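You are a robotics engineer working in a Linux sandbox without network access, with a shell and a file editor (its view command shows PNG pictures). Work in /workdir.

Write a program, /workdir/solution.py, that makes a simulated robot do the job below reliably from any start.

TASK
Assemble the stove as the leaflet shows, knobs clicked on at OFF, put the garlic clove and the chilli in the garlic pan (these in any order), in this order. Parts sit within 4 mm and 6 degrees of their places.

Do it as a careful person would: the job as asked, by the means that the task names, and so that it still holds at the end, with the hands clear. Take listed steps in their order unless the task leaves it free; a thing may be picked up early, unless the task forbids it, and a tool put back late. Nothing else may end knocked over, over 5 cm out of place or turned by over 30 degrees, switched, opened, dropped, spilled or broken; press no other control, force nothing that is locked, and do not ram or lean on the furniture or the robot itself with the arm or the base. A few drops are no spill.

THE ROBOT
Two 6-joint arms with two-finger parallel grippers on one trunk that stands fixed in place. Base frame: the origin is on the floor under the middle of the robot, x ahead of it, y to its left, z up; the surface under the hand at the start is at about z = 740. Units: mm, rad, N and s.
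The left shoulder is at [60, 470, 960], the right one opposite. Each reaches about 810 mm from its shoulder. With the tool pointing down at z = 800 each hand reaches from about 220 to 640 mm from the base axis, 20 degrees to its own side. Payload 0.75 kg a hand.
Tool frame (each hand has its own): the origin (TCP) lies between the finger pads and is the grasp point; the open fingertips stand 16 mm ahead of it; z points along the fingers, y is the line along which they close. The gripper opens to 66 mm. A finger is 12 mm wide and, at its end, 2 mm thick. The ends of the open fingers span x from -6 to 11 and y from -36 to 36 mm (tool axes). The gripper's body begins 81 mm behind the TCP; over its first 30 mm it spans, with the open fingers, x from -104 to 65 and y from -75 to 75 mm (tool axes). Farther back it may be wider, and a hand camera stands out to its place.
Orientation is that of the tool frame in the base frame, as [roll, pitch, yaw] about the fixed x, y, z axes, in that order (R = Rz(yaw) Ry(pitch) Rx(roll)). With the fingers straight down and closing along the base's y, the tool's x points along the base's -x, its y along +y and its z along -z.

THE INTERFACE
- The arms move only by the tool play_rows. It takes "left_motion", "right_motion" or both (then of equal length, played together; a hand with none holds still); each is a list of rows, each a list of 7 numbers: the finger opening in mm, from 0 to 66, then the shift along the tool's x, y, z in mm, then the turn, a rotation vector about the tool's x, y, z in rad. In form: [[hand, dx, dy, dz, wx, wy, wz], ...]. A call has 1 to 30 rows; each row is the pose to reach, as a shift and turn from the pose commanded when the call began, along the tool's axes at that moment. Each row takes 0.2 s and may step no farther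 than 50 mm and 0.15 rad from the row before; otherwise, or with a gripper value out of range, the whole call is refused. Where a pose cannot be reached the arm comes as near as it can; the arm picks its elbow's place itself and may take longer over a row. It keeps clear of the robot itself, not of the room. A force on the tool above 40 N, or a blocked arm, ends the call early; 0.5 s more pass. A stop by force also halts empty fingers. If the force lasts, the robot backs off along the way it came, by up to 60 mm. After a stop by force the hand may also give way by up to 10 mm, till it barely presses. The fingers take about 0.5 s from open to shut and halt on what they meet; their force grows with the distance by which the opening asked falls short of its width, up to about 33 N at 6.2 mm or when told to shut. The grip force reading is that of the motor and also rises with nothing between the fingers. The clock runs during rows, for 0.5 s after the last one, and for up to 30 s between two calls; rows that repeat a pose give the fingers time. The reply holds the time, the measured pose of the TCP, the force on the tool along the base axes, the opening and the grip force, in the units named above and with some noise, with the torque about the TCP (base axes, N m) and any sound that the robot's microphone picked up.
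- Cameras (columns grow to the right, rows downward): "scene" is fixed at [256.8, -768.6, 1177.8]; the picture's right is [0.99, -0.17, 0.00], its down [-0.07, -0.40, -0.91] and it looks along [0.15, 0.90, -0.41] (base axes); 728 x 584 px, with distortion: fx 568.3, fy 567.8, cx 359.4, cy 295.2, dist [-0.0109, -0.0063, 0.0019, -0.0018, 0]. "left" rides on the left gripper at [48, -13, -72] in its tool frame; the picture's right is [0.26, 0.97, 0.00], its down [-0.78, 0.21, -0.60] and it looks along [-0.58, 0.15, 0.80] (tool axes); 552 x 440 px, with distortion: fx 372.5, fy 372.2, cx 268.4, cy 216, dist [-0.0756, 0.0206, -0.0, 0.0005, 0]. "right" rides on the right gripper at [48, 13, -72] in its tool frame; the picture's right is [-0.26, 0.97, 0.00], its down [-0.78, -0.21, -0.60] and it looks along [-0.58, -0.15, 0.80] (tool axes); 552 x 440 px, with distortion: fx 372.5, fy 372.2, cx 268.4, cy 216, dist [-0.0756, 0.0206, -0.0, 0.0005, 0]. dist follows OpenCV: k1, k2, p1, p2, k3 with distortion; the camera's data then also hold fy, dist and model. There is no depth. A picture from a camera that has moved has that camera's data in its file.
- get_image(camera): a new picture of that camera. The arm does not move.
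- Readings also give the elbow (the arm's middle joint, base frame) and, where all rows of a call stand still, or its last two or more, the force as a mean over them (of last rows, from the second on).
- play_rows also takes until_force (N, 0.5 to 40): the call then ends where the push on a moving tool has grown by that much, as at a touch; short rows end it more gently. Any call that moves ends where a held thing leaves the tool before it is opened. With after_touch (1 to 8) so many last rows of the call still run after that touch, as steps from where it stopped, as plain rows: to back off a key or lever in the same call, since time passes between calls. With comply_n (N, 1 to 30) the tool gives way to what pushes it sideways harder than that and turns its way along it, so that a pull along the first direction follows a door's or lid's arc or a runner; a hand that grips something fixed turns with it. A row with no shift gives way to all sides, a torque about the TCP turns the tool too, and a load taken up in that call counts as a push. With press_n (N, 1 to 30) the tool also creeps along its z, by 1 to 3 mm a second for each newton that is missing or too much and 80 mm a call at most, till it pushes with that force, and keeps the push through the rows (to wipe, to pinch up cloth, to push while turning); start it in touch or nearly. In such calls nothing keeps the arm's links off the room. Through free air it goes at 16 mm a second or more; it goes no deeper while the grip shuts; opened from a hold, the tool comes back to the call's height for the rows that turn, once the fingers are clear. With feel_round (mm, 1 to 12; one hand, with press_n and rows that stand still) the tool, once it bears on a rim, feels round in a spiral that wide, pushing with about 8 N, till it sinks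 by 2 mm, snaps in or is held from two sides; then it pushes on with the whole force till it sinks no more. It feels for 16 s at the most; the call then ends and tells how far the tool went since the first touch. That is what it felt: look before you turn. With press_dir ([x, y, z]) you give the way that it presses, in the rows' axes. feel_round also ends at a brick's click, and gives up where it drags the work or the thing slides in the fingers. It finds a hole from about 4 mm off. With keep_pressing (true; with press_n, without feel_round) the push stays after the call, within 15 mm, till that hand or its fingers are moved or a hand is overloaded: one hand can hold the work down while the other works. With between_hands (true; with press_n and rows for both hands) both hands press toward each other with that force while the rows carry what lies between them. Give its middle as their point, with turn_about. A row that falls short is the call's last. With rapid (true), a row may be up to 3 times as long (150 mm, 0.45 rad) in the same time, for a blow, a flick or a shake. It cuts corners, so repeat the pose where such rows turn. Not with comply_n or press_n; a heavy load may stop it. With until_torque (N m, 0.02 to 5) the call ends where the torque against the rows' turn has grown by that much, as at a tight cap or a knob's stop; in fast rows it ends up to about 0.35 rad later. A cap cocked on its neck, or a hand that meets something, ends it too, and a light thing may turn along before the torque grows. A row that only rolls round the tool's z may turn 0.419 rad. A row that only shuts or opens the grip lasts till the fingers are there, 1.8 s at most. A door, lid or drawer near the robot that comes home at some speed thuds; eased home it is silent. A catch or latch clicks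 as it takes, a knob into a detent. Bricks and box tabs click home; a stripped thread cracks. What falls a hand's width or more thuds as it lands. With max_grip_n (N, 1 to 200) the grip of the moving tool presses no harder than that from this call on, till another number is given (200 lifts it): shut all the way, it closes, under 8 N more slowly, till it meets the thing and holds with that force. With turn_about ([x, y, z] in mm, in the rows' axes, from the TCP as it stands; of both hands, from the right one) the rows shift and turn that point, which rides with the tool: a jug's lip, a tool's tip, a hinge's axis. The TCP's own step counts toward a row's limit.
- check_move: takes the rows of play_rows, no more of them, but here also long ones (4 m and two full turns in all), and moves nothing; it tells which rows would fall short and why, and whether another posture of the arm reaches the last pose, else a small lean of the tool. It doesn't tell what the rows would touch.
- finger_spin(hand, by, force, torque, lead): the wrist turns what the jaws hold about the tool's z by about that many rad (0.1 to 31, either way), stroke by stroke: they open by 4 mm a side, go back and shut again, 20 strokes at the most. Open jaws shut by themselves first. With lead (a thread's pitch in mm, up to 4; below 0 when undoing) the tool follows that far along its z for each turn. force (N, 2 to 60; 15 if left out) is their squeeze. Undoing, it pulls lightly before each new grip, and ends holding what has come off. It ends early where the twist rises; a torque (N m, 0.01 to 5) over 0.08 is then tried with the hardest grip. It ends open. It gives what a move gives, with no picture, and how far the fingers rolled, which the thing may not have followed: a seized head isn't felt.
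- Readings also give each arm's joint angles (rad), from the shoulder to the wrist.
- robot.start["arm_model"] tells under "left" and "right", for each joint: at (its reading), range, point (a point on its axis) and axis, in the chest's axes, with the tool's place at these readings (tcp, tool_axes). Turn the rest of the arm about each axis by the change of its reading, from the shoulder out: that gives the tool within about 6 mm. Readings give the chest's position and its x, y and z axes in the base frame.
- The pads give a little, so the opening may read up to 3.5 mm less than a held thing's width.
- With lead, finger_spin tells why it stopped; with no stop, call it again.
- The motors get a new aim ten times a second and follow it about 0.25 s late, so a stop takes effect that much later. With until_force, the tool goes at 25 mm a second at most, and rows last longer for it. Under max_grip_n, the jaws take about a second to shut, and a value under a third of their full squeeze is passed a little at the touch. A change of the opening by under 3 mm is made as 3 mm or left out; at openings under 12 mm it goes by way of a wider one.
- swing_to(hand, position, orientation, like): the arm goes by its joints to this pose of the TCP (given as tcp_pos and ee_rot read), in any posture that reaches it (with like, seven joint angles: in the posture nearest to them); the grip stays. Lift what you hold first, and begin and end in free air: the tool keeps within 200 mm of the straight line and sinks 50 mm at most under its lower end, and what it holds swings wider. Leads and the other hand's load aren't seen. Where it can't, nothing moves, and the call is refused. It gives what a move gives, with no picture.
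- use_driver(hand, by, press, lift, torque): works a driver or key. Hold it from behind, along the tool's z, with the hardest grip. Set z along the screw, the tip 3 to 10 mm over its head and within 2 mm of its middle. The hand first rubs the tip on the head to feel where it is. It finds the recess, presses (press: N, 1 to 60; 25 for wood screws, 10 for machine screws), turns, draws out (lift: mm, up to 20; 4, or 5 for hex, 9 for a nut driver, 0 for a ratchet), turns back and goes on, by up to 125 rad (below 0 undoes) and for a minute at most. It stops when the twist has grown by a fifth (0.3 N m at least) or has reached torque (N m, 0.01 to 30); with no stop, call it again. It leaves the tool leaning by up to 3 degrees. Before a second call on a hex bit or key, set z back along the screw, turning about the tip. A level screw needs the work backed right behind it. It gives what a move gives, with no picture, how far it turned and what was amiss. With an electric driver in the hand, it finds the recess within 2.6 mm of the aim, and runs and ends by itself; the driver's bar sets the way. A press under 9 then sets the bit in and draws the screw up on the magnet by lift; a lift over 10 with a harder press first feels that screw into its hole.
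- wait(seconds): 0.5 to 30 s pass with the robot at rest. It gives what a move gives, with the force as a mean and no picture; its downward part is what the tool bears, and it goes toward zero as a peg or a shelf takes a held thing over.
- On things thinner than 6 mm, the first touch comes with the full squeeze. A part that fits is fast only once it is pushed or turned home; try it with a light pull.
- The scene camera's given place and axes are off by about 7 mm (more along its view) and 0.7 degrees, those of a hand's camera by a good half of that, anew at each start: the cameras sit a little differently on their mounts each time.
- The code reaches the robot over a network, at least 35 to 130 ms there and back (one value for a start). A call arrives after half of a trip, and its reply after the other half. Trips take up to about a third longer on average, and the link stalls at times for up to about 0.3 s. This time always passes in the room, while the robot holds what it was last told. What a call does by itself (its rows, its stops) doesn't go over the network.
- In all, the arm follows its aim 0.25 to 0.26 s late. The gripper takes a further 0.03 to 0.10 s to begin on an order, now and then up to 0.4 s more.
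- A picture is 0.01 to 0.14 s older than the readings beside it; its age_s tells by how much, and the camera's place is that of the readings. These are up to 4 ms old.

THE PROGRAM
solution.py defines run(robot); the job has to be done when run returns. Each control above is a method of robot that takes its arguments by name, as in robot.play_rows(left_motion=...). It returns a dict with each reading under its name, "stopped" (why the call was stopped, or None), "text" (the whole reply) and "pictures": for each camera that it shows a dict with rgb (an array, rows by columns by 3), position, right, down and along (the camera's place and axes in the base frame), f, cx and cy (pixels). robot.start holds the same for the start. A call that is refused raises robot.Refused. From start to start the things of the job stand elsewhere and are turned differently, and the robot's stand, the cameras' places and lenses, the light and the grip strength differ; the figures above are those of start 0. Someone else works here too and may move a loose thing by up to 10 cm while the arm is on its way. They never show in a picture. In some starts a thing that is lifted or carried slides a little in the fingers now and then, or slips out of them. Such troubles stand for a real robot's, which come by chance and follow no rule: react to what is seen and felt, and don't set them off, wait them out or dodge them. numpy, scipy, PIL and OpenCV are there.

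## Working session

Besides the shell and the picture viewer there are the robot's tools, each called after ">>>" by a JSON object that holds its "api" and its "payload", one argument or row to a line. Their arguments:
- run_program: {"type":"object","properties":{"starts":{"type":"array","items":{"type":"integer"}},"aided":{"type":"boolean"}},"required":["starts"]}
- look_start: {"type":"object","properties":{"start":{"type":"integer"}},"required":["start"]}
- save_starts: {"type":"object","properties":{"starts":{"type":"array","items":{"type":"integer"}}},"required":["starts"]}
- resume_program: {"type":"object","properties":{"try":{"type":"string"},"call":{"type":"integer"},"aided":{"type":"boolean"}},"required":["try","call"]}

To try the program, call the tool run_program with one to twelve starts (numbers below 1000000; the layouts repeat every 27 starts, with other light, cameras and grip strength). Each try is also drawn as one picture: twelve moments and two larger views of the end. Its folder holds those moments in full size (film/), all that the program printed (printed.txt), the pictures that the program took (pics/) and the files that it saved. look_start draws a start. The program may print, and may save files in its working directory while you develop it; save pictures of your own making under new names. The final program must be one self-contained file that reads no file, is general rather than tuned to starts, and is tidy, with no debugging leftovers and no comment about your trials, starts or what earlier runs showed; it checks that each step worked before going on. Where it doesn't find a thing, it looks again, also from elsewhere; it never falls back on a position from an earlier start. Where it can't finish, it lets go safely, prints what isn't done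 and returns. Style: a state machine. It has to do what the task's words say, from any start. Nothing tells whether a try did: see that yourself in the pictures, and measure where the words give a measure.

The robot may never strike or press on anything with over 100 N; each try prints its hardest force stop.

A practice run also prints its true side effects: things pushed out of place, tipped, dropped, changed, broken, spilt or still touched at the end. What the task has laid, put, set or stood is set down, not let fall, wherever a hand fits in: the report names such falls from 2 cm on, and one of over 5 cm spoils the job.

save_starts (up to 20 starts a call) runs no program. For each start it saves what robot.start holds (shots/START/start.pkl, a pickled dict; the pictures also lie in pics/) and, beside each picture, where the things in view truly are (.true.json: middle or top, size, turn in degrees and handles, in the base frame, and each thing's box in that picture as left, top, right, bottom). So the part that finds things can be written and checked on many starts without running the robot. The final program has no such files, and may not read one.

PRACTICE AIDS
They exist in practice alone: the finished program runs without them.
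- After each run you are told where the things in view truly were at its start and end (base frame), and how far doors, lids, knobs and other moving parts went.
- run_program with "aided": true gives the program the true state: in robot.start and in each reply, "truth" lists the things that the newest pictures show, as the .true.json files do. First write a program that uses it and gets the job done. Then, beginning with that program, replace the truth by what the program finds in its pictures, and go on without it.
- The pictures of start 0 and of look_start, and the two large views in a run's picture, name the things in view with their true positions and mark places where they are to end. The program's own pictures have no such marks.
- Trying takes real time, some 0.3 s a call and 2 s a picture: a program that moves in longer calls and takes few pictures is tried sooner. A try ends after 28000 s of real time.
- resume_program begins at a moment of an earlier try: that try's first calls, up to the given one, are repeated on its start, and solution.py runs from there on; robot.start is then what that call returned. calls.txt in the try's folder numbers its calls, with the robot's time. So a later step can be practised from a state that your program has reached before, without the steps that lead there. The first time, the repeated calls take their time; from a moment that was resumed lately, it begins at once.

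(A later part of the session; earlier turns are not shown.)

```bash
cd /workdir; cat src/a_geometry.py src/b_vision.py
```

```text
"""Assembles the two-burner table stove as its leaflet shows and puts garlic and chilli in the pan.

Units are mm and rad; poses are 4 x 4 matrices in the base frame unless named otherwise.
"""
import copy
import enum
import itertools

import cv2
import numpy as np
from scipy.optimize import least_squares
from scipy.spatial.transform import Rotation


# ---------------------------------------------------------------- geometry

def shift(x=0.0, y=0.0, z=0.0):
    pose = np.eye(4)
    pose[:3, 3] = x, y, z
    return pose


def turn(x=0.0, y=0.0, z=0.0):
    pose = np.eye(4)
    pose[:3, :3] = cv2.Rodrigues(np.array([x, y, z], float))[0]
    return pose


def from_vector(vector):
    """Pose from three shifts and a rotation vector."""
    pose = turn(*vector[3:])
    pose[:3, 3] = vector[:3]
    return pose


def to_vector(pose):
    return np.r_[pose[:3, 3], Rotation.from_matrix(pose[:3, :3]).as_rotvec()]


def inverse(pose):
    back = np.eye(4)
    back[:3, :3] = pose[:3, :3].T
    back[:3, 3] = -pose[:3, :3].T @ pose[:3, 3]
    return back


def apply(pose, points):
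    return np.asarray(points, float) @ pose[:3, :3].T + pose[:3, 3]


def moved(pose, offset):
    """The pose shifted along the base axes."""
    return shift(*offset) @ pose


def blend(start, end, part):
    step = to_vector(inverse(start) @ end)
    return start @ from_vector(step * part)


def heading(pose):
    return np.arctan2(pose[1, 0], pose[0, 0])


def lean(pose):
    """Angle between a thing's own z axis and the vertical."""
    return np.arccos(np.clip(pose[2, 2], -1, 1))


def rocked(point, way, angle):
    """A turn about a level line through the point, by which what lies along this way sinks."""
    return shift(*point) @ turn(*angle * np.cross([0, 0, 1], way)) @ shift(*-point)


def upright(x, y, z, yaw=0.0):
    return shift(x, y, z) @ turn(z=yaw)


def headings(yaws):
    return [turn(z=yaw) for yaw in yaws]


def box_points(xs, ys, zs):
    return np.array(list(itertools.product(xs, ys, zs)), float)


def wrap(angle, period=2 * np.pi):
    return (angle + period / 2) % period - period / 2


def unit(vectors):
    return vectors / (np.linalg.norm(vectors, axis=-1, keepdims=True) + 1e-9)


UP = np.array([0.0, 0.0, 1.0])
DOWN = np.diag([-1.0, 1.0, -1.0, 1.0])


# ---------------------------------------------------------------- arm kinematics

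UPPER_ARM = np.array([60.0, 0.0, 300.0])
FOREARM = 300.0
HAND = 199.8
FLANGE = turn(y=np.pi / 2)
JOINT_LOW = np.array([-2.9, -1.7, 0.40, -2.2, 0.25, -2.95])
JOINT_HIGH = np.array([2.9, 1.15, 2.72, 2.2, 2.08, 2.95])


def shoulder(mirror):
    return np.array([60.0, -470.0 * mirror, 960.0])


def forward(mirror, joints):
    """Tool pose at these joint angles; mirror is 1 for the right arm and -1 for the left."""
    return (shift(*shoulder(mirror)) @ turn(z=mirror * joints[0]) @ turn(y=joints[1]) @ shift(*UPPER_ARM)
            @ turn(y=joints[2] - np.pi / 2) @ shift(FOREARM) @ turn(x=mirror * joints[3])
            @ turn(y=joints[4]) @ turn(x=mirror * joints[5]) @ shift(HAND) @ FLANGE)


def backward(mirror, pose):
    """Joint angles for a tool pose with the elbow up; the arm is stretched if the pose is too far."""
    wrist = pose[:3, 3] - HAND * pose[:3, 2] - shoulder(mirror)
    bearing = np.arctan2(wrist[1], wrist[0])
    upper = np.linalg.norm(UPPER_ARM)
    crank = np.arctan2(UPPER_ARM[0], UPPER_ARM[2])
    bend = np.arccos(np.clip((wrist @ wrist - upper ** 2 - FOREARM ** 2) / (2 * upper * FOREARM), -1, 1))
    rise = (np.arctan2(wrist[2], np.hypot(wrist[0], wrist[1]))
            + np.arctan2(FOREARM * np.sin(bend), upper + FOREARM * np.cos(bend)))
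    rest = (turn(z=bearing) @ turn(y=bend - rise)).T[:3, :3] @ pose[:3, :3] @ FLANGE[:3, :3].T
    return np.array([mirror * bearing, np.pi / 2 - rise - crank, bend + crank,
                     mirror * np.arctan2(rest[1, 0], -rest[2, 0]), np.arccos(np.clip(rest[0, 0], -1, 1)),
                     mirror * np.arctan2(rest[0, 1], rest[0, 2])])


def loads(joints):
    """Roughly the torque in N m that the arm's own weight puts on each joint."""
    _, lift, bend, roll, nod, _ = joints
    slope = lift + bend - np.pi / 2
    elbow = 3.75 * np.cos(slope) + 0.7 * (np.cos(slope) * np.cos(nod) - np.sin(slope) * np.cos(roll) * np.sin(nod))
    return np.array([0, elbow + 1.3 * np.cos(lift) + 6.5 * np.sin(lift), elbow,
                     -0.7 * np.cos(slope) * np.sin(roll) * np.sin(nod),
                     0.7 * (np.cos(slope) * np.cos(roll) * np.cos(nod) - np.sin(slope) * np.sin(nod)), 0])


def within_limits(joints):
    return bool(np.all(joints > JOINT_LOW) and np.all(joints < JOINT_HIGH))


# ---------------------------------------------------------------- edge models and their fit to pictures

ANY, LIGHT, DARK, WARM, COLD = 0, 1, -1, 2, -2
FAINT, GLARE = 0.02, 233
WARMTH = np.array([1, -0.35, -0.65], np.float32)


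class Edges:
    """Points on a thing's edges, in its own frame.

    Each has a direction, a kind (the side to its left as seen from above is LIGHT, DARK, WARM, COLD or
    ANY) and the normal of a face that has to be turned to the camera for it to show. A point with a girth lies on the
    axis of a round rod and shows that far to its left.
    """

    def __init__(self, points, directions, kinds, faces=(0, 0, 1), girths=0.0):
        self.points = np.asarray(points, float)
        self.directions, self.faces = (np.broadcast_to(np.asarray(each, float), self.points.shape)
                                       for each in (directions, faces))
        self.kinds, self.girths = (np.broadcast_to(each, len(self.points)) for each in (kinds, girths))

    def __add__(self, other):
        return joined([self, other])

    def __getitem__(self, chosen):
        return Edges(*(array[chosen] for array in self.arrays()))

    def arrays(self):
        return self.points, self.directions, self.kinds, self.faces, self.girths

    def at(self, pose):
        axes = pose[:3, :3].T
        return Edges(apply(pose, self.points), self.directions @ axes, self.kinds, self.faces @ axes, self.girths)

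    def seen_from(self, eye):
        left = unit(np.cross(self.directions, self.points - eye))
        return Edges(self.points + self.girths[:, None] * left, self.directions, self.kinds, self.faces)


class Figure(Edges):
    """The outline of a body of convex pieces, each given by its corners, from whichever side it is seen.

    The body is of this kind; details are further edges on its faces.
    """

    COUNT = 72

    def __init__(self, pieces, kind, *details):
        self.pieces, self.kind, self.details = pieces, kind, details
        super().__init__(*self.seen_from(np.array([0, 0, 300.0])).arrays())

    def seen_from(self, eye):
        axes = np.linalg.svd([eye])[2]
        across = np.array([axes[1], np.cross(unit(eye), axes[1])]).T

        def flat(points):
            return (points @ across / (1 - points @ eye / (eye @ eye))[:, None]).astype(np.float32)

        hulls = [piece[cv2.convexHull(flat(piece), returnPoints=False)[:, 0]] for piece in self.pieces]
        lines = []
        for hull in hulls:
            ends = np.r_[hull, hull[:1]]
            lengths = np.r_[0, np.linalg.norm(np.diff(flat(ends), axis=0), axis=1).cumsum()]
            places = np.arange(0, lengths[-1], 1.5)
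            points = np.stack([np.interp(places, lengths, axis) for axis in ends.T], 1)
            ways = unit(np.diff(ends, axis=0))[np.searchsorted(lengths, places, "right") - 1]
            others = [flat(other) for other in hulls if other is not hull]
            outside = [all(cv2.pointPolygonTest(other, point, True) < 0.3 for other in others)
                       for point in flat(points).tolist()]
            lines.append(Edges(points, ways, self.kind, eye)[np.array(outside)])
        outline = joined(lines)
        return joined([outline[np.linspace(0, len(outline.points) - 1, self.COUNT).astype(int)], *self.details])


def joined(pieces):
    return Edges(*map(np.concatenate, zip(*(piece.arrays() for piece in pieces))))


def path(corners, z=None, kind=ANY, step=4.0, face=(0, 0, 1), closed=False):
    corners = np.array(corners, float)
    if z is not None:
        corners = np.c_[corners, np.full(len(corners), z)]
    if closed:
        corners = np.r_[corners, corners[:1]]
    pieces = []
    for start, end in zip(corners, corners[1:]):
        count = max(1, round(np.linalg.norm(end - start) / step))
        parts = (np.arange(count)[:, None] + 0.5) / count
        pieces.append(Edges(start + (end - start) * parts, unit(end - start), kind, face))
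    return joined(pieces)


def rod(start, end, radius, kind=ANY, step=4.0):
    """Both outlines of a round rod that is of this kind."""
    axis = path([start, end], step=step)
    return joined(Edges(axis.points, axis.directions, -side * kind, girths=side * radius) for side in (1, -1))


def rounded(corners, z, kind, step=2.5):
    """The outline of a body with a rounded edge; corners are (x, y, rounding), counter-clockwise."""
    line = path(corners, step=step, closed=True)
    along = unit(line.directions * [1, 1, 0])
    roundings = line.points[:, 2]
    core = line.points * [1, 1, 0] + [0, 0, z] + np.cross([0, 0, 1], along) * roundings[:, None]
    return Edges(core, along, kind, girths=-roundings)


def ring(radius, z, kind=ANY, outward=0.0, up=1.0, count=48):
    """A level circle, inside to the left; outward and up give the face that it belongs to."""
    angles = np.arange(count) * 2 * np.pi / count
    radial = np.c_[np.cos(angles), np.sin(angles), np.zeros(count)]
    return Edges(radial * radius + [0, 0, z], np.cross([0, 0, 1], radial), kind, radial * outward + [0, 0, up])


def rounded_ring(radius, z, rounding, kind, count):
    core = ring(radius - rounding, z, count=count)
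    return Edges(core.points, core.directions, kind, girths=-rounding)


class Match:
    """A fitted pose with its information matrix; for each view and edge point, whether the point faces the
    camera, whether it is in view, and the strength of the edge that lies where it should."""

    def __init__(self, pose, information, facing, visible, strengths):
        self.pose, self.information = pose, information
        self.facing, self.visible, self.strengths = facing, visible, strengths
        self.seen, self.found = self.shares(slice(None), FAINT)

    def shares(self, points, contrast):
        """The share of these points that is in view, and the share of that which shows with this contrast."""
        visible = self.visible[:, points].sum()
        found = np.minimum(self.strengths[:, points] / contrast, 1).sum()
        return visible / max(self.facing[:, points].sum(), 1), found / max(visible, 1)


class View:
    """One picture and the pose of the camera that took it."""

    def __init__(self, picture, pose):
        self.pose = pose
        self.light = cv2.GaussianBlur(picture["rgb"].astype(np.float32) ** 2, (0, 0), 0.8)
        self.rgb = np.sqrt(self.light)
        self.tones = np.log(self.rgb + 25)
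        self.lens = np.array([[picture["f"], 0, picture["cx"]], [0, picture["fy"], picture["cy"]], [0, 0, 1]])
        self.distortion = np.array(picture["dist"], float)
        self.clear = np.zeros(self.rgb.shape[:2], np.float32)
        self.clear[2:-2, 2:-2] = 1

    def project(self, points):
        local = apply(inverse(self.pose), points)
        depth = np.maximum(local[..., 2], 1.0)
        x, y = local[..., 0] / depth, local[..., 1] / depth
        k1, k2, p1, p2 = self.distortion[:4]
        square = np.minimum(x * x + y * y, 1.6)
        gain = 1 + k1 * square + k2 * square * square
        bent = np.stack([x * gain + 2 * p1 * x * y + p2 * (square + 2 * x * x),
                         y * gain + p1 * (square + 2 * y * y) + 2 * p2 * x * y], -1)
        pixels = np.clip(bent * np.diag(self.lens)[:2] + self.lens[:2, 2], -9999, 9999)
        return np.where(local[..., 2:] > 1, pixels, -9999)

    @staticmethod
    def sample(image, pixels):
        grid = pixels.astype(np.float32).reshape(len(pixels), -1, 2)
        values = cv2.remap(image, grid, None, cv2.INTER_LINEAR, borderMode=cv2.BORDER_REPLICATE)
        return values.reshape(pixels.shape[:-1] + image.shape[2:])

    def shows(self, points):
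        return self.sample(self.clear, self.project(points)) > 0.99

    def off_hue(self, pixels, hue):
        """Which pixels show ratios of red to green and to blue beyond these bounds; glare may pale a colour."""
        colours = self.sample(self.rgb, pixels) + 8
        ratios, glare = colours[..., :1] / colours[..., 1:], colours[..., 1:2] > GLARE
        return ((ratios < hue[0]) & ~glare | (ratios > hue[1])).any(-1) & (self.sample(self.clear, pixels) > 0.99)

    def without(self, hulls, margin=4):
        """This view with the parts left out that lie behind these sets of points."""
        view = copy.copy(self)
        view.clear = self.clear.copy()
        for points in hulls:
            points = points[apply(inverse(self.pose), points)[:, 2] > 5]
            if len(points) >= 3:
                outline = cv2.convexHull(self.project(points).round().astype(np.int32))
                cv2.fillConvexPoly(view.clear, outline, 0)
                cv2.polylines(view.clear, [outline], True, 0, 2 * margin)
        return view

    def facing(self, edges):
        return (unit(self.pose[:3, 3] - edges.points) * unit(edges.faces)).sum(1) > 0.1

    def trace(self, edges, reach):
        """Seeks each edge point across its direction: pixels, normals, which are in view, strengths."""
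        pixels = self.project(edges.points)
        along = unit(self.project(edges.points + 0.5 * edges.directions) - pixels)
        normals = np.c_[along[:, 1], -along[:, 0]]
        steps = np.arange(-reach - 1, reach + 1.1, 0.5)
        line = pixels[:, None] + normals[:, None] * steps[:, None]
        profile = sum(self.sample(self.light, line + aside * along[:, None]) for aside in (-1.2, 0, 1.2)) / 3
        level = cv2.dilate(profile, np.ones((1, 13)))[:, 1:-1]
        slope = (profile[:, 2:] - profile[:, :-2]) / (2 * level + 50 * np.sqrt(level) + 100)
        warmth = np.log(np.sqrt(profile) + 25) @ WARMTH
        kinds = edges.kinds[:, None]
        signed = np.sign(kinds) * np.where(np.abs(kinds) == WARM, warmth[:, 2:] - warmth[:, :-2], slope.mean(2))
        strength = np.where(kinds == ANY, np.sqrt((slope ** 2).mean(2)), signed)
        steps, clear = steps[1:-1], self.sample(self.clear, line[:, 1:-1]) > 0.99
        peaks = np.zeros(strength.shape, bool)
        peaks[:, 1:-1] = (strength[:, 1:-1] >= strength[:, 2:]) & (strength[:, 1:-1] > strength[:, :-2])
        merit = np.where(peaks & clear & (strength > FAINT),
                         np.sqrt(np.abs(strength)) * np.exp(-0.5 * (steps / reach) ** 2), 0)
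        rows, best = np.arange(len(pixels)), np.clip(merit.argmax(1), 1, len(steps) - 2)
        before, top, after = (strength[rows, best + k] for k in (-1, 0, 1))
        offsets = steps[best] + np.clip(0.25 * (before - after) / np.minimum(before - 2 * top + after, -1e-9), -0.5, 0.5)
        seen = self.facing(edges) & clear[:, len(steps) // 2]
        return pixels + normals * offsets[:, None], normals, seen, top * seen * (merit[rows, best] > 0)

    def locate(self, edges, spread, reaches):
        """Refines the camera's own pose by edges that are known to stand still."""
        match = fit([self], edges.at(inverse(self.pose)), self.pose, spread, reaches)
        match.pose = self.pose @ inverse(match.pose) @ self.pose
        return match

    def plan(self, centre, z, radius, cell):
        """Pixels of a level square as seen from above; rows run along x and columns along y."""
        steps = np.arange(-round(radius / cell), round(radius / cell) + 1) * cell
        return self.project(np.stack(np.broadcast_arrays(centre[0] + steps[:, None], centre[1] + steps, z), -1))

    def edge_fields(self, centre, z, radius, cell):
        """For such a square: where it is in view, its edges by doubled angle, its steps of light and of warmth."""
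        pixels = self.plan(centre, z, radius, cell)
        clear = cv2.erode((self.sample(self.clear, pixels) > 0.99).astype(np.float32), np.ones((3, 3)))
        tones = cv2.GaussianBlur(self.sample(self.tones, pixels), (0, 0), 0.7)
        dx, dy = np.gradient(tones, axis=(0, 1))
        gain = clear / ((dx * dx + dy * dy).mean(2) + 0.03 ** 2)
        fields = [(dx * dx - dy * dy).mean(2) * gain, (2 * dx * dy).mean(2) * gain]
        fields += [slope.mean(2) * np.sqrt(gain) for slope in (dx, dy)]
        dx, dy = dx @ WARMTH, dy @ WARMTH
        fields += [slope * clear / np.sqrt(dx * dx + dy * dy + 0.03 ** 2) for slope in (dx, dy)]
        return [clear] + [cv2.GaussianBlur(field, (0, 0), 0.7) for field in fields]

    def search(self, edges, centre, radius, stances, cell, count=6, share=0.7, hue=None):
        """The likeliest poses, within radius of centre, of a thing that lies in one of the stances at that height."""
        patterns = []
        for stance in stances:
            pattern = edges.seen_from(apply(inverse(stance), self.pose[:3, 3] - centre)).at(stance)
            patterns.append(pattern[(unit(pattern.faces)[:, 2] > 0.3) & (np.abs(pattern.directions[:, 2]) < 0.7)])
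        points = joined(patterns).points
        if not len(points):
            return []
        border = int(np.linalg.norm(points[:, :2], axis=1).max() / cell) + 2
        half = max(1, round(radius / cell))
        size = 2 * half + 1
        fields = {level: self.edge_fields(centre, centre[2] + 2 * level, (half + border) * cell, cell)
                  for level in set(np.round(points[:, 2] / 2))}
        scores = np.zeros((len(stances), size, size), np.float32)
        for score, pattern in zip(scores, patterns):
            seen = np.zeros_like(score)
            corners = np.round(pattern.points[:, :2] / cell).astype(int) + border
            for (row, column), (ny, nx, _), kind, level in zip(corners, unit(pattern.directions * [1, -1, 0]).tolist(),
                                                                pattern.kinds, np.round(pattern.points[:, 2] / 2)):
                clear, cosine, sine, light_x, light_y, warm_x, warm_y = (
                    field[row:row + size, column:column + size] for field in fields[level])
                if kind == ANY:
                    score += (nx * nx - ny * ny) * cosine + 2 * nx * ny * sine
                else:
                    along_x, along_y = (warm_x, warm_y) if abs(kind) == WARM else (light_x, light_y)
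                    score += float(np.sign(kind)) * (nx * along_x + ny * along_y)
                seen += clear
            score /= np.maximum(seen, share * len(corners) + 1e-3)
        if hue:
            wrong = self.off_hue(self.plan(centre, centre[2] + points[:, 2].mean(), half * cell, cell), hue)
            scores *= cv2.blur(wrong.astype(np.float32), (5, 5)) < 0.7
        poses, apart, crowd = [], max(2, border // 4), np.zeros((size, size))
        for _ in range(count):
            k, row, column = np.unravel_index(scores.argmax(), scores.shape)
            if scores[k, row, column] < 0.15:
                break
            poses.append(moved(stances[k], np.add(centre, [(row - half) * cell, (column - half) * cell, 0])))
            alike = np.linalg.norm((np.array(stances) - stances[k])[:, :3, :3], axis=(1, 2)) < 0.7
            rows, columns = (slice(max(0, middle - apart), middle + apart + 1) for middle in (row, column))
            crowd[rows, columns] += 1
            scores[alike, rows, columns] = scores[:, crowd > 4] = 0
        return poses


def fit(views, edges, pose, spread, reaches, start=(0,) * 6):
    """Refines a thing's pose; spread is how far it may be off, as three shifts and three turns of its own.

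    A seventh unknown is by how many pixels light and warm patches look wider than they are.
    """
    prior = np.diag(1 / np.square(np.r_[spread, reaches[-1] / 2]))
    change, sides = np.r_[start, 0.0], np.sign(edges.kinds)
    for reach in reaches:
        now = pose @ from_vector(change[:6])
        shown = [edges.seen_from(apply(inverse(now), view.pose[:3, 3])) for view in views]
        traces = [view.trace(each.at(now), reach) for view, each in zip(views, shown)]
        pixels, normals, seen, strengths = map(np.array, zip(*traces))

        def misses(vector):
            there = pose @ from_vector(vector[:6])
            places = np.array([view.project(apply(there, each.points)) for view, each in zip(views, shown)])
            return (((places - pixels) * normals).sum(2) + vector[6] * sides).ravel()

        miss = misses(change)
        slopes = np.stack([(misses(change + 1e-4 * axis) - miss) / 1e-4 for axis in np.eye(7)], 1)
        for scale in (reach, reach / 2, reach / 3, reach / 3):
            weights = (strengths.ravel() > 0) / (1 + (miss / scale) ** 2) ** 2 / (0.4 + reach / 4) ** 2
            information = slopes.T @ (slopes * weights[:, None])
            change = change - np.linalg.solve(information + prior, slopes.T @ (weights * miss) + prior @ change)
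            miss = misses(change)
    pose = pose @ from_vector(change[:6])
    facing = np.array([view.facing(each.at(pose)) for view, each in zip(views, shown)])
    information = information[:6, :6] - np.outer(information[6, :6], information[6, :6]) / (information + prior)[6, 6]
    return Match(pose, information, facing | seen, seen, strengths * (np.abs(miss) < 0.6 * reach).reshape(seen.shape))
```

```bash
cd /workdir; cat src/c_stove.py src/d_arm.py
```

```text
# ---------------------------------------------------------------- the stove body and the hand

TABLE_Z, TRAY_Z, TOP_Z, FRAME_Z = 740.0, 744.0, 810.0, 814.0
HEAD_Z, BOWL_Z, CAP_Z, GRATE_Z = 784.6, 792.2, 821.8, 844.0
HALF_DEPTH, HALF_WIDTH = 140.0, 240.0
BURNER_X, SPINDLE_X, SIDE_Y = 35.0, -104.0, 130.0
PANEL = (-102.0, -195.0, TOP_Z)
LARGE, SMALL = 1, -1


def strokes(lines, y=0.0):
    """Both edges of the printed strokes along these lines."""
    middle = joined(path(line, TOP_Z + 0.3, step=2.0) for line in lines).at(shift(-0.15, y + 0.1))
    left = 0.55 * np.cross([0, 0, 1], middle.directions)
    return joined(Edges(middle.points + kind * left, middle.directions, kind, (0, 0, 1)) for kind in (LIGHT, DARK))


def oval(x, y, height, width):
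    return [(x + height * np.cos(a), y + width * np.sin(a)) for a in np.linspace(0, 2 * np.pi, 13)]


DIAL_LETTERS = [oval(-74.6, 6.6, 3.0, 2.9), [(-78, 1.2), (-71.6, 1.2), (-71.6, -3.4)],
                [(-78, -4.9), (-71.6, -4.9), (-71.6, -9.6)], [(-107.5, 35.3), (-99.3, 35.3)],
                [(-107.5, 30.0), (-99.3, 30.0)], [(-107.5, 26.2), (-99.3, 26.2)], [(-103.5, 34), (-103.5, 31.3)],
                [(-127.3, 5.7), (-133.4, 5.7), (-133.4, 1.3)], oval(-130.7, -3.1, 2.9, 2.7)]
NAME_LETTERS = [[(-99.8, 90.0), (-106.6, 90.0), (-106.6, 85.0)], [(-107, 83.5), (-100, 80.6), (-107, 77.7)],
                [(-107, 75.0), (-100.3, 75.0), (-100.3, 71.0)],
                [(-106.6, 53), (-106.6, 58.1), (-100.3, 58.1), (-100.3, 53)],
                [(-107, -177.4), (-100, -177.4)], [(-107, -183.6), (-100, -183.6)],
                [(-107, -186.4), (-100, -189.4), (-107, -192.5)], [(-99.8, -195.2), (-106.8, -195.2), (-106.8, -200)],
                [(-99.8, -202.0), (-106.8, -202.0), (-106.8, -207)]]
LETTERING = strokes(DIAL_LETTERS, SIDE_Y) + strokes(DIAL_LETTERS, -SIDE_Y) + strokes(NAME_LETTERS)


def rectangle(half_x, half_y):
    return [(half_x, half_y), (-half_x, half_y), (-half_x, -half_y), (half_x, -half_y)]


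def circle(radius, z, count=16):
    return ring(radius, z, count=count).points


CORNERS = rectangle(HALF_DEPTH - 0.2, HALF_WIDTH - 0.2)
OUTLINE = joined(path([CORNERS[k], CORNERS[(k + 1) % 4]], TOP_Z, LIGHT, 6.0, face)
                 for k, face in enumerate([(0, 0.8, 1), (0, 0, 1), (0, -0.8, 1), (1, 0, 0.9)]))
WELL = path(circle(68.2, TOP_Z), kind=DARK, step=6.5, closed=True)
STOVE = OUTLINE + WELL.at(shift(BURNER_X, SIDE_Y)) + WELL.at(shift(BURNER_X, -SIDE_Y))

OPEN = 66.0
PADS_X, TIPS_Z = 1.8, 14.0
MOUNTS = {"left": from_vector(np.array([47.2, -12.65, -72.95, -0.5439, -0.4186, 1.2643])),
          "right": from_vector(np.array([47.1, 12.65, -72.25, -0.4483, -0.5823, 1.7593]))}
FINGER_OUTLINE = np.array([(12.0, 11.8, -6.4), (7.4, 1.2, 16.8), (-2.8, 0.9, 16.1), (-16.4, 4.5, -23.4)])
FINGER_HULL = np.r_[FINGER_OUTLINE, [(19, 28, -40), (19, 5, -40), (-23, 6, -42), (-23, 30, -42), (29, 7, -62),
                                     (29, 28, -62), (-28, 9, -75), (-28, 28, -75)]]


def finger_pair(points, opening):
    return [(points + [0, opening / 2, 0]) * [1, side, 1] for side in (1, -1)]


def finger_edges(opening):
    return joined(path(outline, kind=kind, step=1.6, face=(0.5, 0, -1))
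                  for outline, kind in zip(finger_pair(FINGER_OUTLINE, opening), (DARK, LIGHT)))


# ---------------------------------------------------------------- one arm: its calibration, moves and camera

class Calibration:
    """Where an arm's tool and camera truly are for given joint readings, in the stove's frame."""

    SPREAD = np.r_[0.01, 0.03, 0.03, 0.06, 0.06, 0.06,            # offsets of the joints
                   1e-6, 0.001, 0.001, 0.005, 0.005, 1e-6,        # their give under load
                   30, 30, 4, 0.004, 0.004, 0.1,                  # the arm's foot
                   3.5, 2.5, 4, 0.005, 0.005, 0.005]              # the camera's mount
    GIVE = np.r_[0, 0.0003, 0, -0.005, -0.005, 0]
    JITTER = np.r_[0.3, 0.3, 0.3, 0.002, 0.002, 0.002]
    FINGER_JITTER = np.r_[0.7, 0.3, 0.3, 0.0007, 0.0007, 0.0007]

    def __init__(self, side):
        self.side, self.mirror = side, 1 if side == "right" else -1
        self.origin = np.eye(4)
        self.finger_match = None
        self.adopt(np.zeros(len(self.SPREAD)))

    def start_from(self, origin):
        self.origin = origin
        self.adopt(self.errors)

    def adopt(self, errors):
        self.errors = errors
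        self.offsets, give, foot, mount = errors.reshape(4, 6)
        self.give = self.GIVE + give
        pivot = shift(*shoulder(self.mirror))
        self.foot = self.origin @ pivot @ from_vector(foot) @ inverse(pivot)
        self.mount = MOUNTS[self.side] @ from_vector(mount)

    def tool(self, joints):
        return self.foot @ forward(self.mirror, joints + self.offsets + self.give * loads(joints))

    def joints(self, tool):
        true = backward(self.mirror, inverse(self.foot) @ tool)
        return true - self.offsets - self.give * loads(true - self.offsets)

    def solve(self, sightings):
        """Fits all errors to the fingers as seen and to (joints, match) pairs that locate the camera."""
        def weight(match, floor):
            spread = np.linalg.inv(match.information / 4 + 1e-6 * np.eye(6)) + np.diag(floor ** 2)
            return np.linalg.cholesky(np.linalg.inv(spread)).T

        weights = [weight(match, self.JITTER) for _, match in sightings]
        finger_weight = weight(self.finger_match, self.FINGER_JITTER)

        def misses(scaled):
            self.adopt(scaled * self.SPREAD)
            rows = [scaled, finger_weight @ to_vector(inverse(self.finger_match.pose) @ self.mount)]
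            for (joints, match), weights_here in zip(sightings, weights):
                miss = weights_here @ to_vector(inverse(match.pose) @ self.tool(joints) @ self.mount)
                rows.append(miss / (1 + miss @ miss / 25) ** 0.4)
            return np.concatenate(rows)

        self.adopt(least_squares(misses, self.errors / self.SPREAD, method="lm").x * self.SPREAD)


class Arm:
    """Moves the tool through true poses, allowing for the sag and the friction of the joints."""

    SAG = np.array([0, 2.3, 3.0, 0, 10, 0]) * 1e-3

    def __init__(self, robot, side):
        self.robot, self.side = robot, side
        self.calibration = Calibration(side)
        self.mirror = self.calibration.mirror
        self.drift = np.eye(4)
        self.extra_sag, self.empty_sag = np.zeros(6), np.zeros(6)
        self.friction = np.array([4, 11, 10, 3, 3, 4]) * 1e-3
        self.opening, self.heard = OPEN, ""
        self.read(robot.start)
        self.command, self.in_step = self.joints - self.sag(self.joints), False

    def read(self, reply):
        pose = shift(*reply[self.side + "_tcp_pos"])
        pose[:3, :3] = Rotation.from_euler("xyz", reply[self.side + "_ee_rot"]).as_matrix()
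        self.joints = backward(self.mirror, pose)
        self.width = reply[self.side + "_gripper_width"]
        self.heard += "".join(line for line in reply.get("text", "").splitlines() if "heard" in line)
        self.reply = reply

    @property
    def pose(self):
        return self.drift @ self.calibration.tool(self.joints)

    @property
    def shoulder(self):
        return apply(self.calibration.foot, shoulder(self.mirror))

    def joints_for(self, pose):
        return self.calibration.joints(inverse(self.drift) @ pose)

    def joints_near(self, pose, joints):
        """The posture within the limits that comes nearest to the pose on the way from these joint angles."""
        return np.clip(joints + wrap(self.joints_for(pose) - joints), JOINT_LOW - 0.03, JOINT_HIGH + 0.03)

    def reaches(self, pose):
        return within_limits(self.joints_for(pose))

    def sag(self, joints):
        return self.SAG * loads(joints) + self.extra_sag

    def play(self, commands, **options):
        """Plays joint commands as rows; tells whether all of them were played."""
        steps, last = [], self.command
        for command in commands:
            step = to_vector(inverse(forward(self.mirror, last)) @ forward(self.mirror, command))
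            count = int(max(np.linalg.norm(step[:3]) / 42, np.linalg.norm(step[3:]) / 0.13)) + 1
            steps += list(np.linspace(last, command, count + 1)[1:])
            last = command
        for first in range(0, len(steps), 30):
            chunk = steps[first:first + 30]
            origin = inverse(forward(self.mirror, self.command))
            rows = [[self.opening] + to_vector(origin @ forward(self.mirror, step)).tolist() for step in chunk]
            self.read(self.robot.play_rows(**{self.side + "_motion": rows}, **options))
            self.command = chunk[-1]
            cut_short = self.reply["stopped"] or "out of reach" in self.reply["text"]
            if cut_short or "press_n" in options:
                self.command, self.in_step = self.joints - self.sag(self.joints), False
                return not cut_short
        return True

    def synchronise(self):
        """Makes the commanded pose known again, by a swing to where the arm already is."""
        if not self.in_step:
            command = self.joints - self.sag(self.joints)
            pose = forward(self.mirror, command)
            try:
                self.read(self.robot.swing_to(hand=self.side, position=pose[:3, 3].tolist(),
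                                              orientation=Rotation.from_matrix(pose[:3, :3]).as_euler("xyz").tolist()))
            except self.robot.Refused:
                return
            self.command, self.in_step = command, not self.reply["stopped"]

    def follow(self, poses, free=True, **options):
        """One row for each pose; in free air the sag and friction that show at the end are learnt."""
        resting, ways, commands = self.joints, np.zeros(6), []
        for pose in poses:
            joints = self.joints_near(pose, resting)
            moving = np.abs(joints - resting) > 0.0015
            ways, resting = np.where(moving, np.sign(joints - resting), ways), np.where(moving, joints, resting)
            commands.append(resting - self.sag(resting) + ways * self.friction)
        done = self.play(commands + commands[-1:], **options)
        if done and free:
            miss = self.pose[:3, 3] - poses[-1][:3, 3]
            force = apply(self.calibration.foot, self.reply[self.side + "_contact_force"]) - self.calibration.foot[:3, 3]
            if np.linalg.norm(miss) > 6 and force @ unit(miss) > 9:
                return False
            surprise = np.clip(self.joints - resting, -0.02, 0.02) * np.abs(ways) * self.in_step
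            self.extra_sag += 0.4 * surprise
            self.friction = np.clip(self.friction - 0.12 * surprise * ways, 0.001, 0.02)
        return done

    def line(self, start, end, step=30.0):
        change = to_vector(inverse(start) @ end)
        count = int(max(np.linalg.norm(change[:3]) / step, np.linalg.norm(change[3:]) / (step * 0.004))) + 1
        return [blend(start, end, (k + 1) / count) for k in range(count)]

    def move(self, pose, step=30.0, free=True, **options):
        return self.follow(self.line(self.pose, pose, step), free, **options)

    def settle(self, pose, tolerance=0.8, point=(0, 0, TIPS_Z), tries=5):
        """Moves till this point of the tool lies within the tolerance of where the pose has it."""
        for _ in range(tries):
            if np.linalg.norm(apply(self.pose, point) - apply(pose, point)) < tolerance:
                break
            if not self.move(pose, 15.0):
                return False
        return True

    def grip(self, opening, force=200.0):
        """Opens or shuts the fingers with the arm at rest."""
        if self.opening > 0:
            self.empty_sag = self.extra_sag.copy()
        self.opening, self.extra_sag = float(opening), self.empty_sag.copy()
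        return self.play([self.joints - self.sag(self.joints)] * 4, max_grip_n=force)

    def picture(self):
        """A new picture, with the joint readings that belong to it."""
        picture = self.robot.get_image(camera=self.side)["pictures"][self.side]
        tool = given_pose(picture) @ inverse(self.given_mount)
        self.joints = backward(self.mirror, tool)
        return picture

    @property
    def given_mount(self):
        start = self.robot.start
        tool = shift(*start[self.side + "_tcp_pos"])
        tool[:3, :3] = Rotation.from_euler("xyz", start[self.side + "_ee_rot"]).as_matrix()
        return inverse(tool) @ given_pose(start["pictures"][self.side])

    def view(self, picture, joints):
        tool = self.drift @ self.calibration.tool(joints)
        return View(picture, tool @ self.calibration.mount).without(
            apply(tool, hull) for hull in finger_pair(FINGER_HULL, self.width))


def given_pose(picture):
    pose = shift(*picture["position"])
    axes = np.array([picture["right"], picture["down"], picture["along"]]).T
    pose[:3, :3] = Rotation.from_matrix(axes).as_matrix()
    return pose
```

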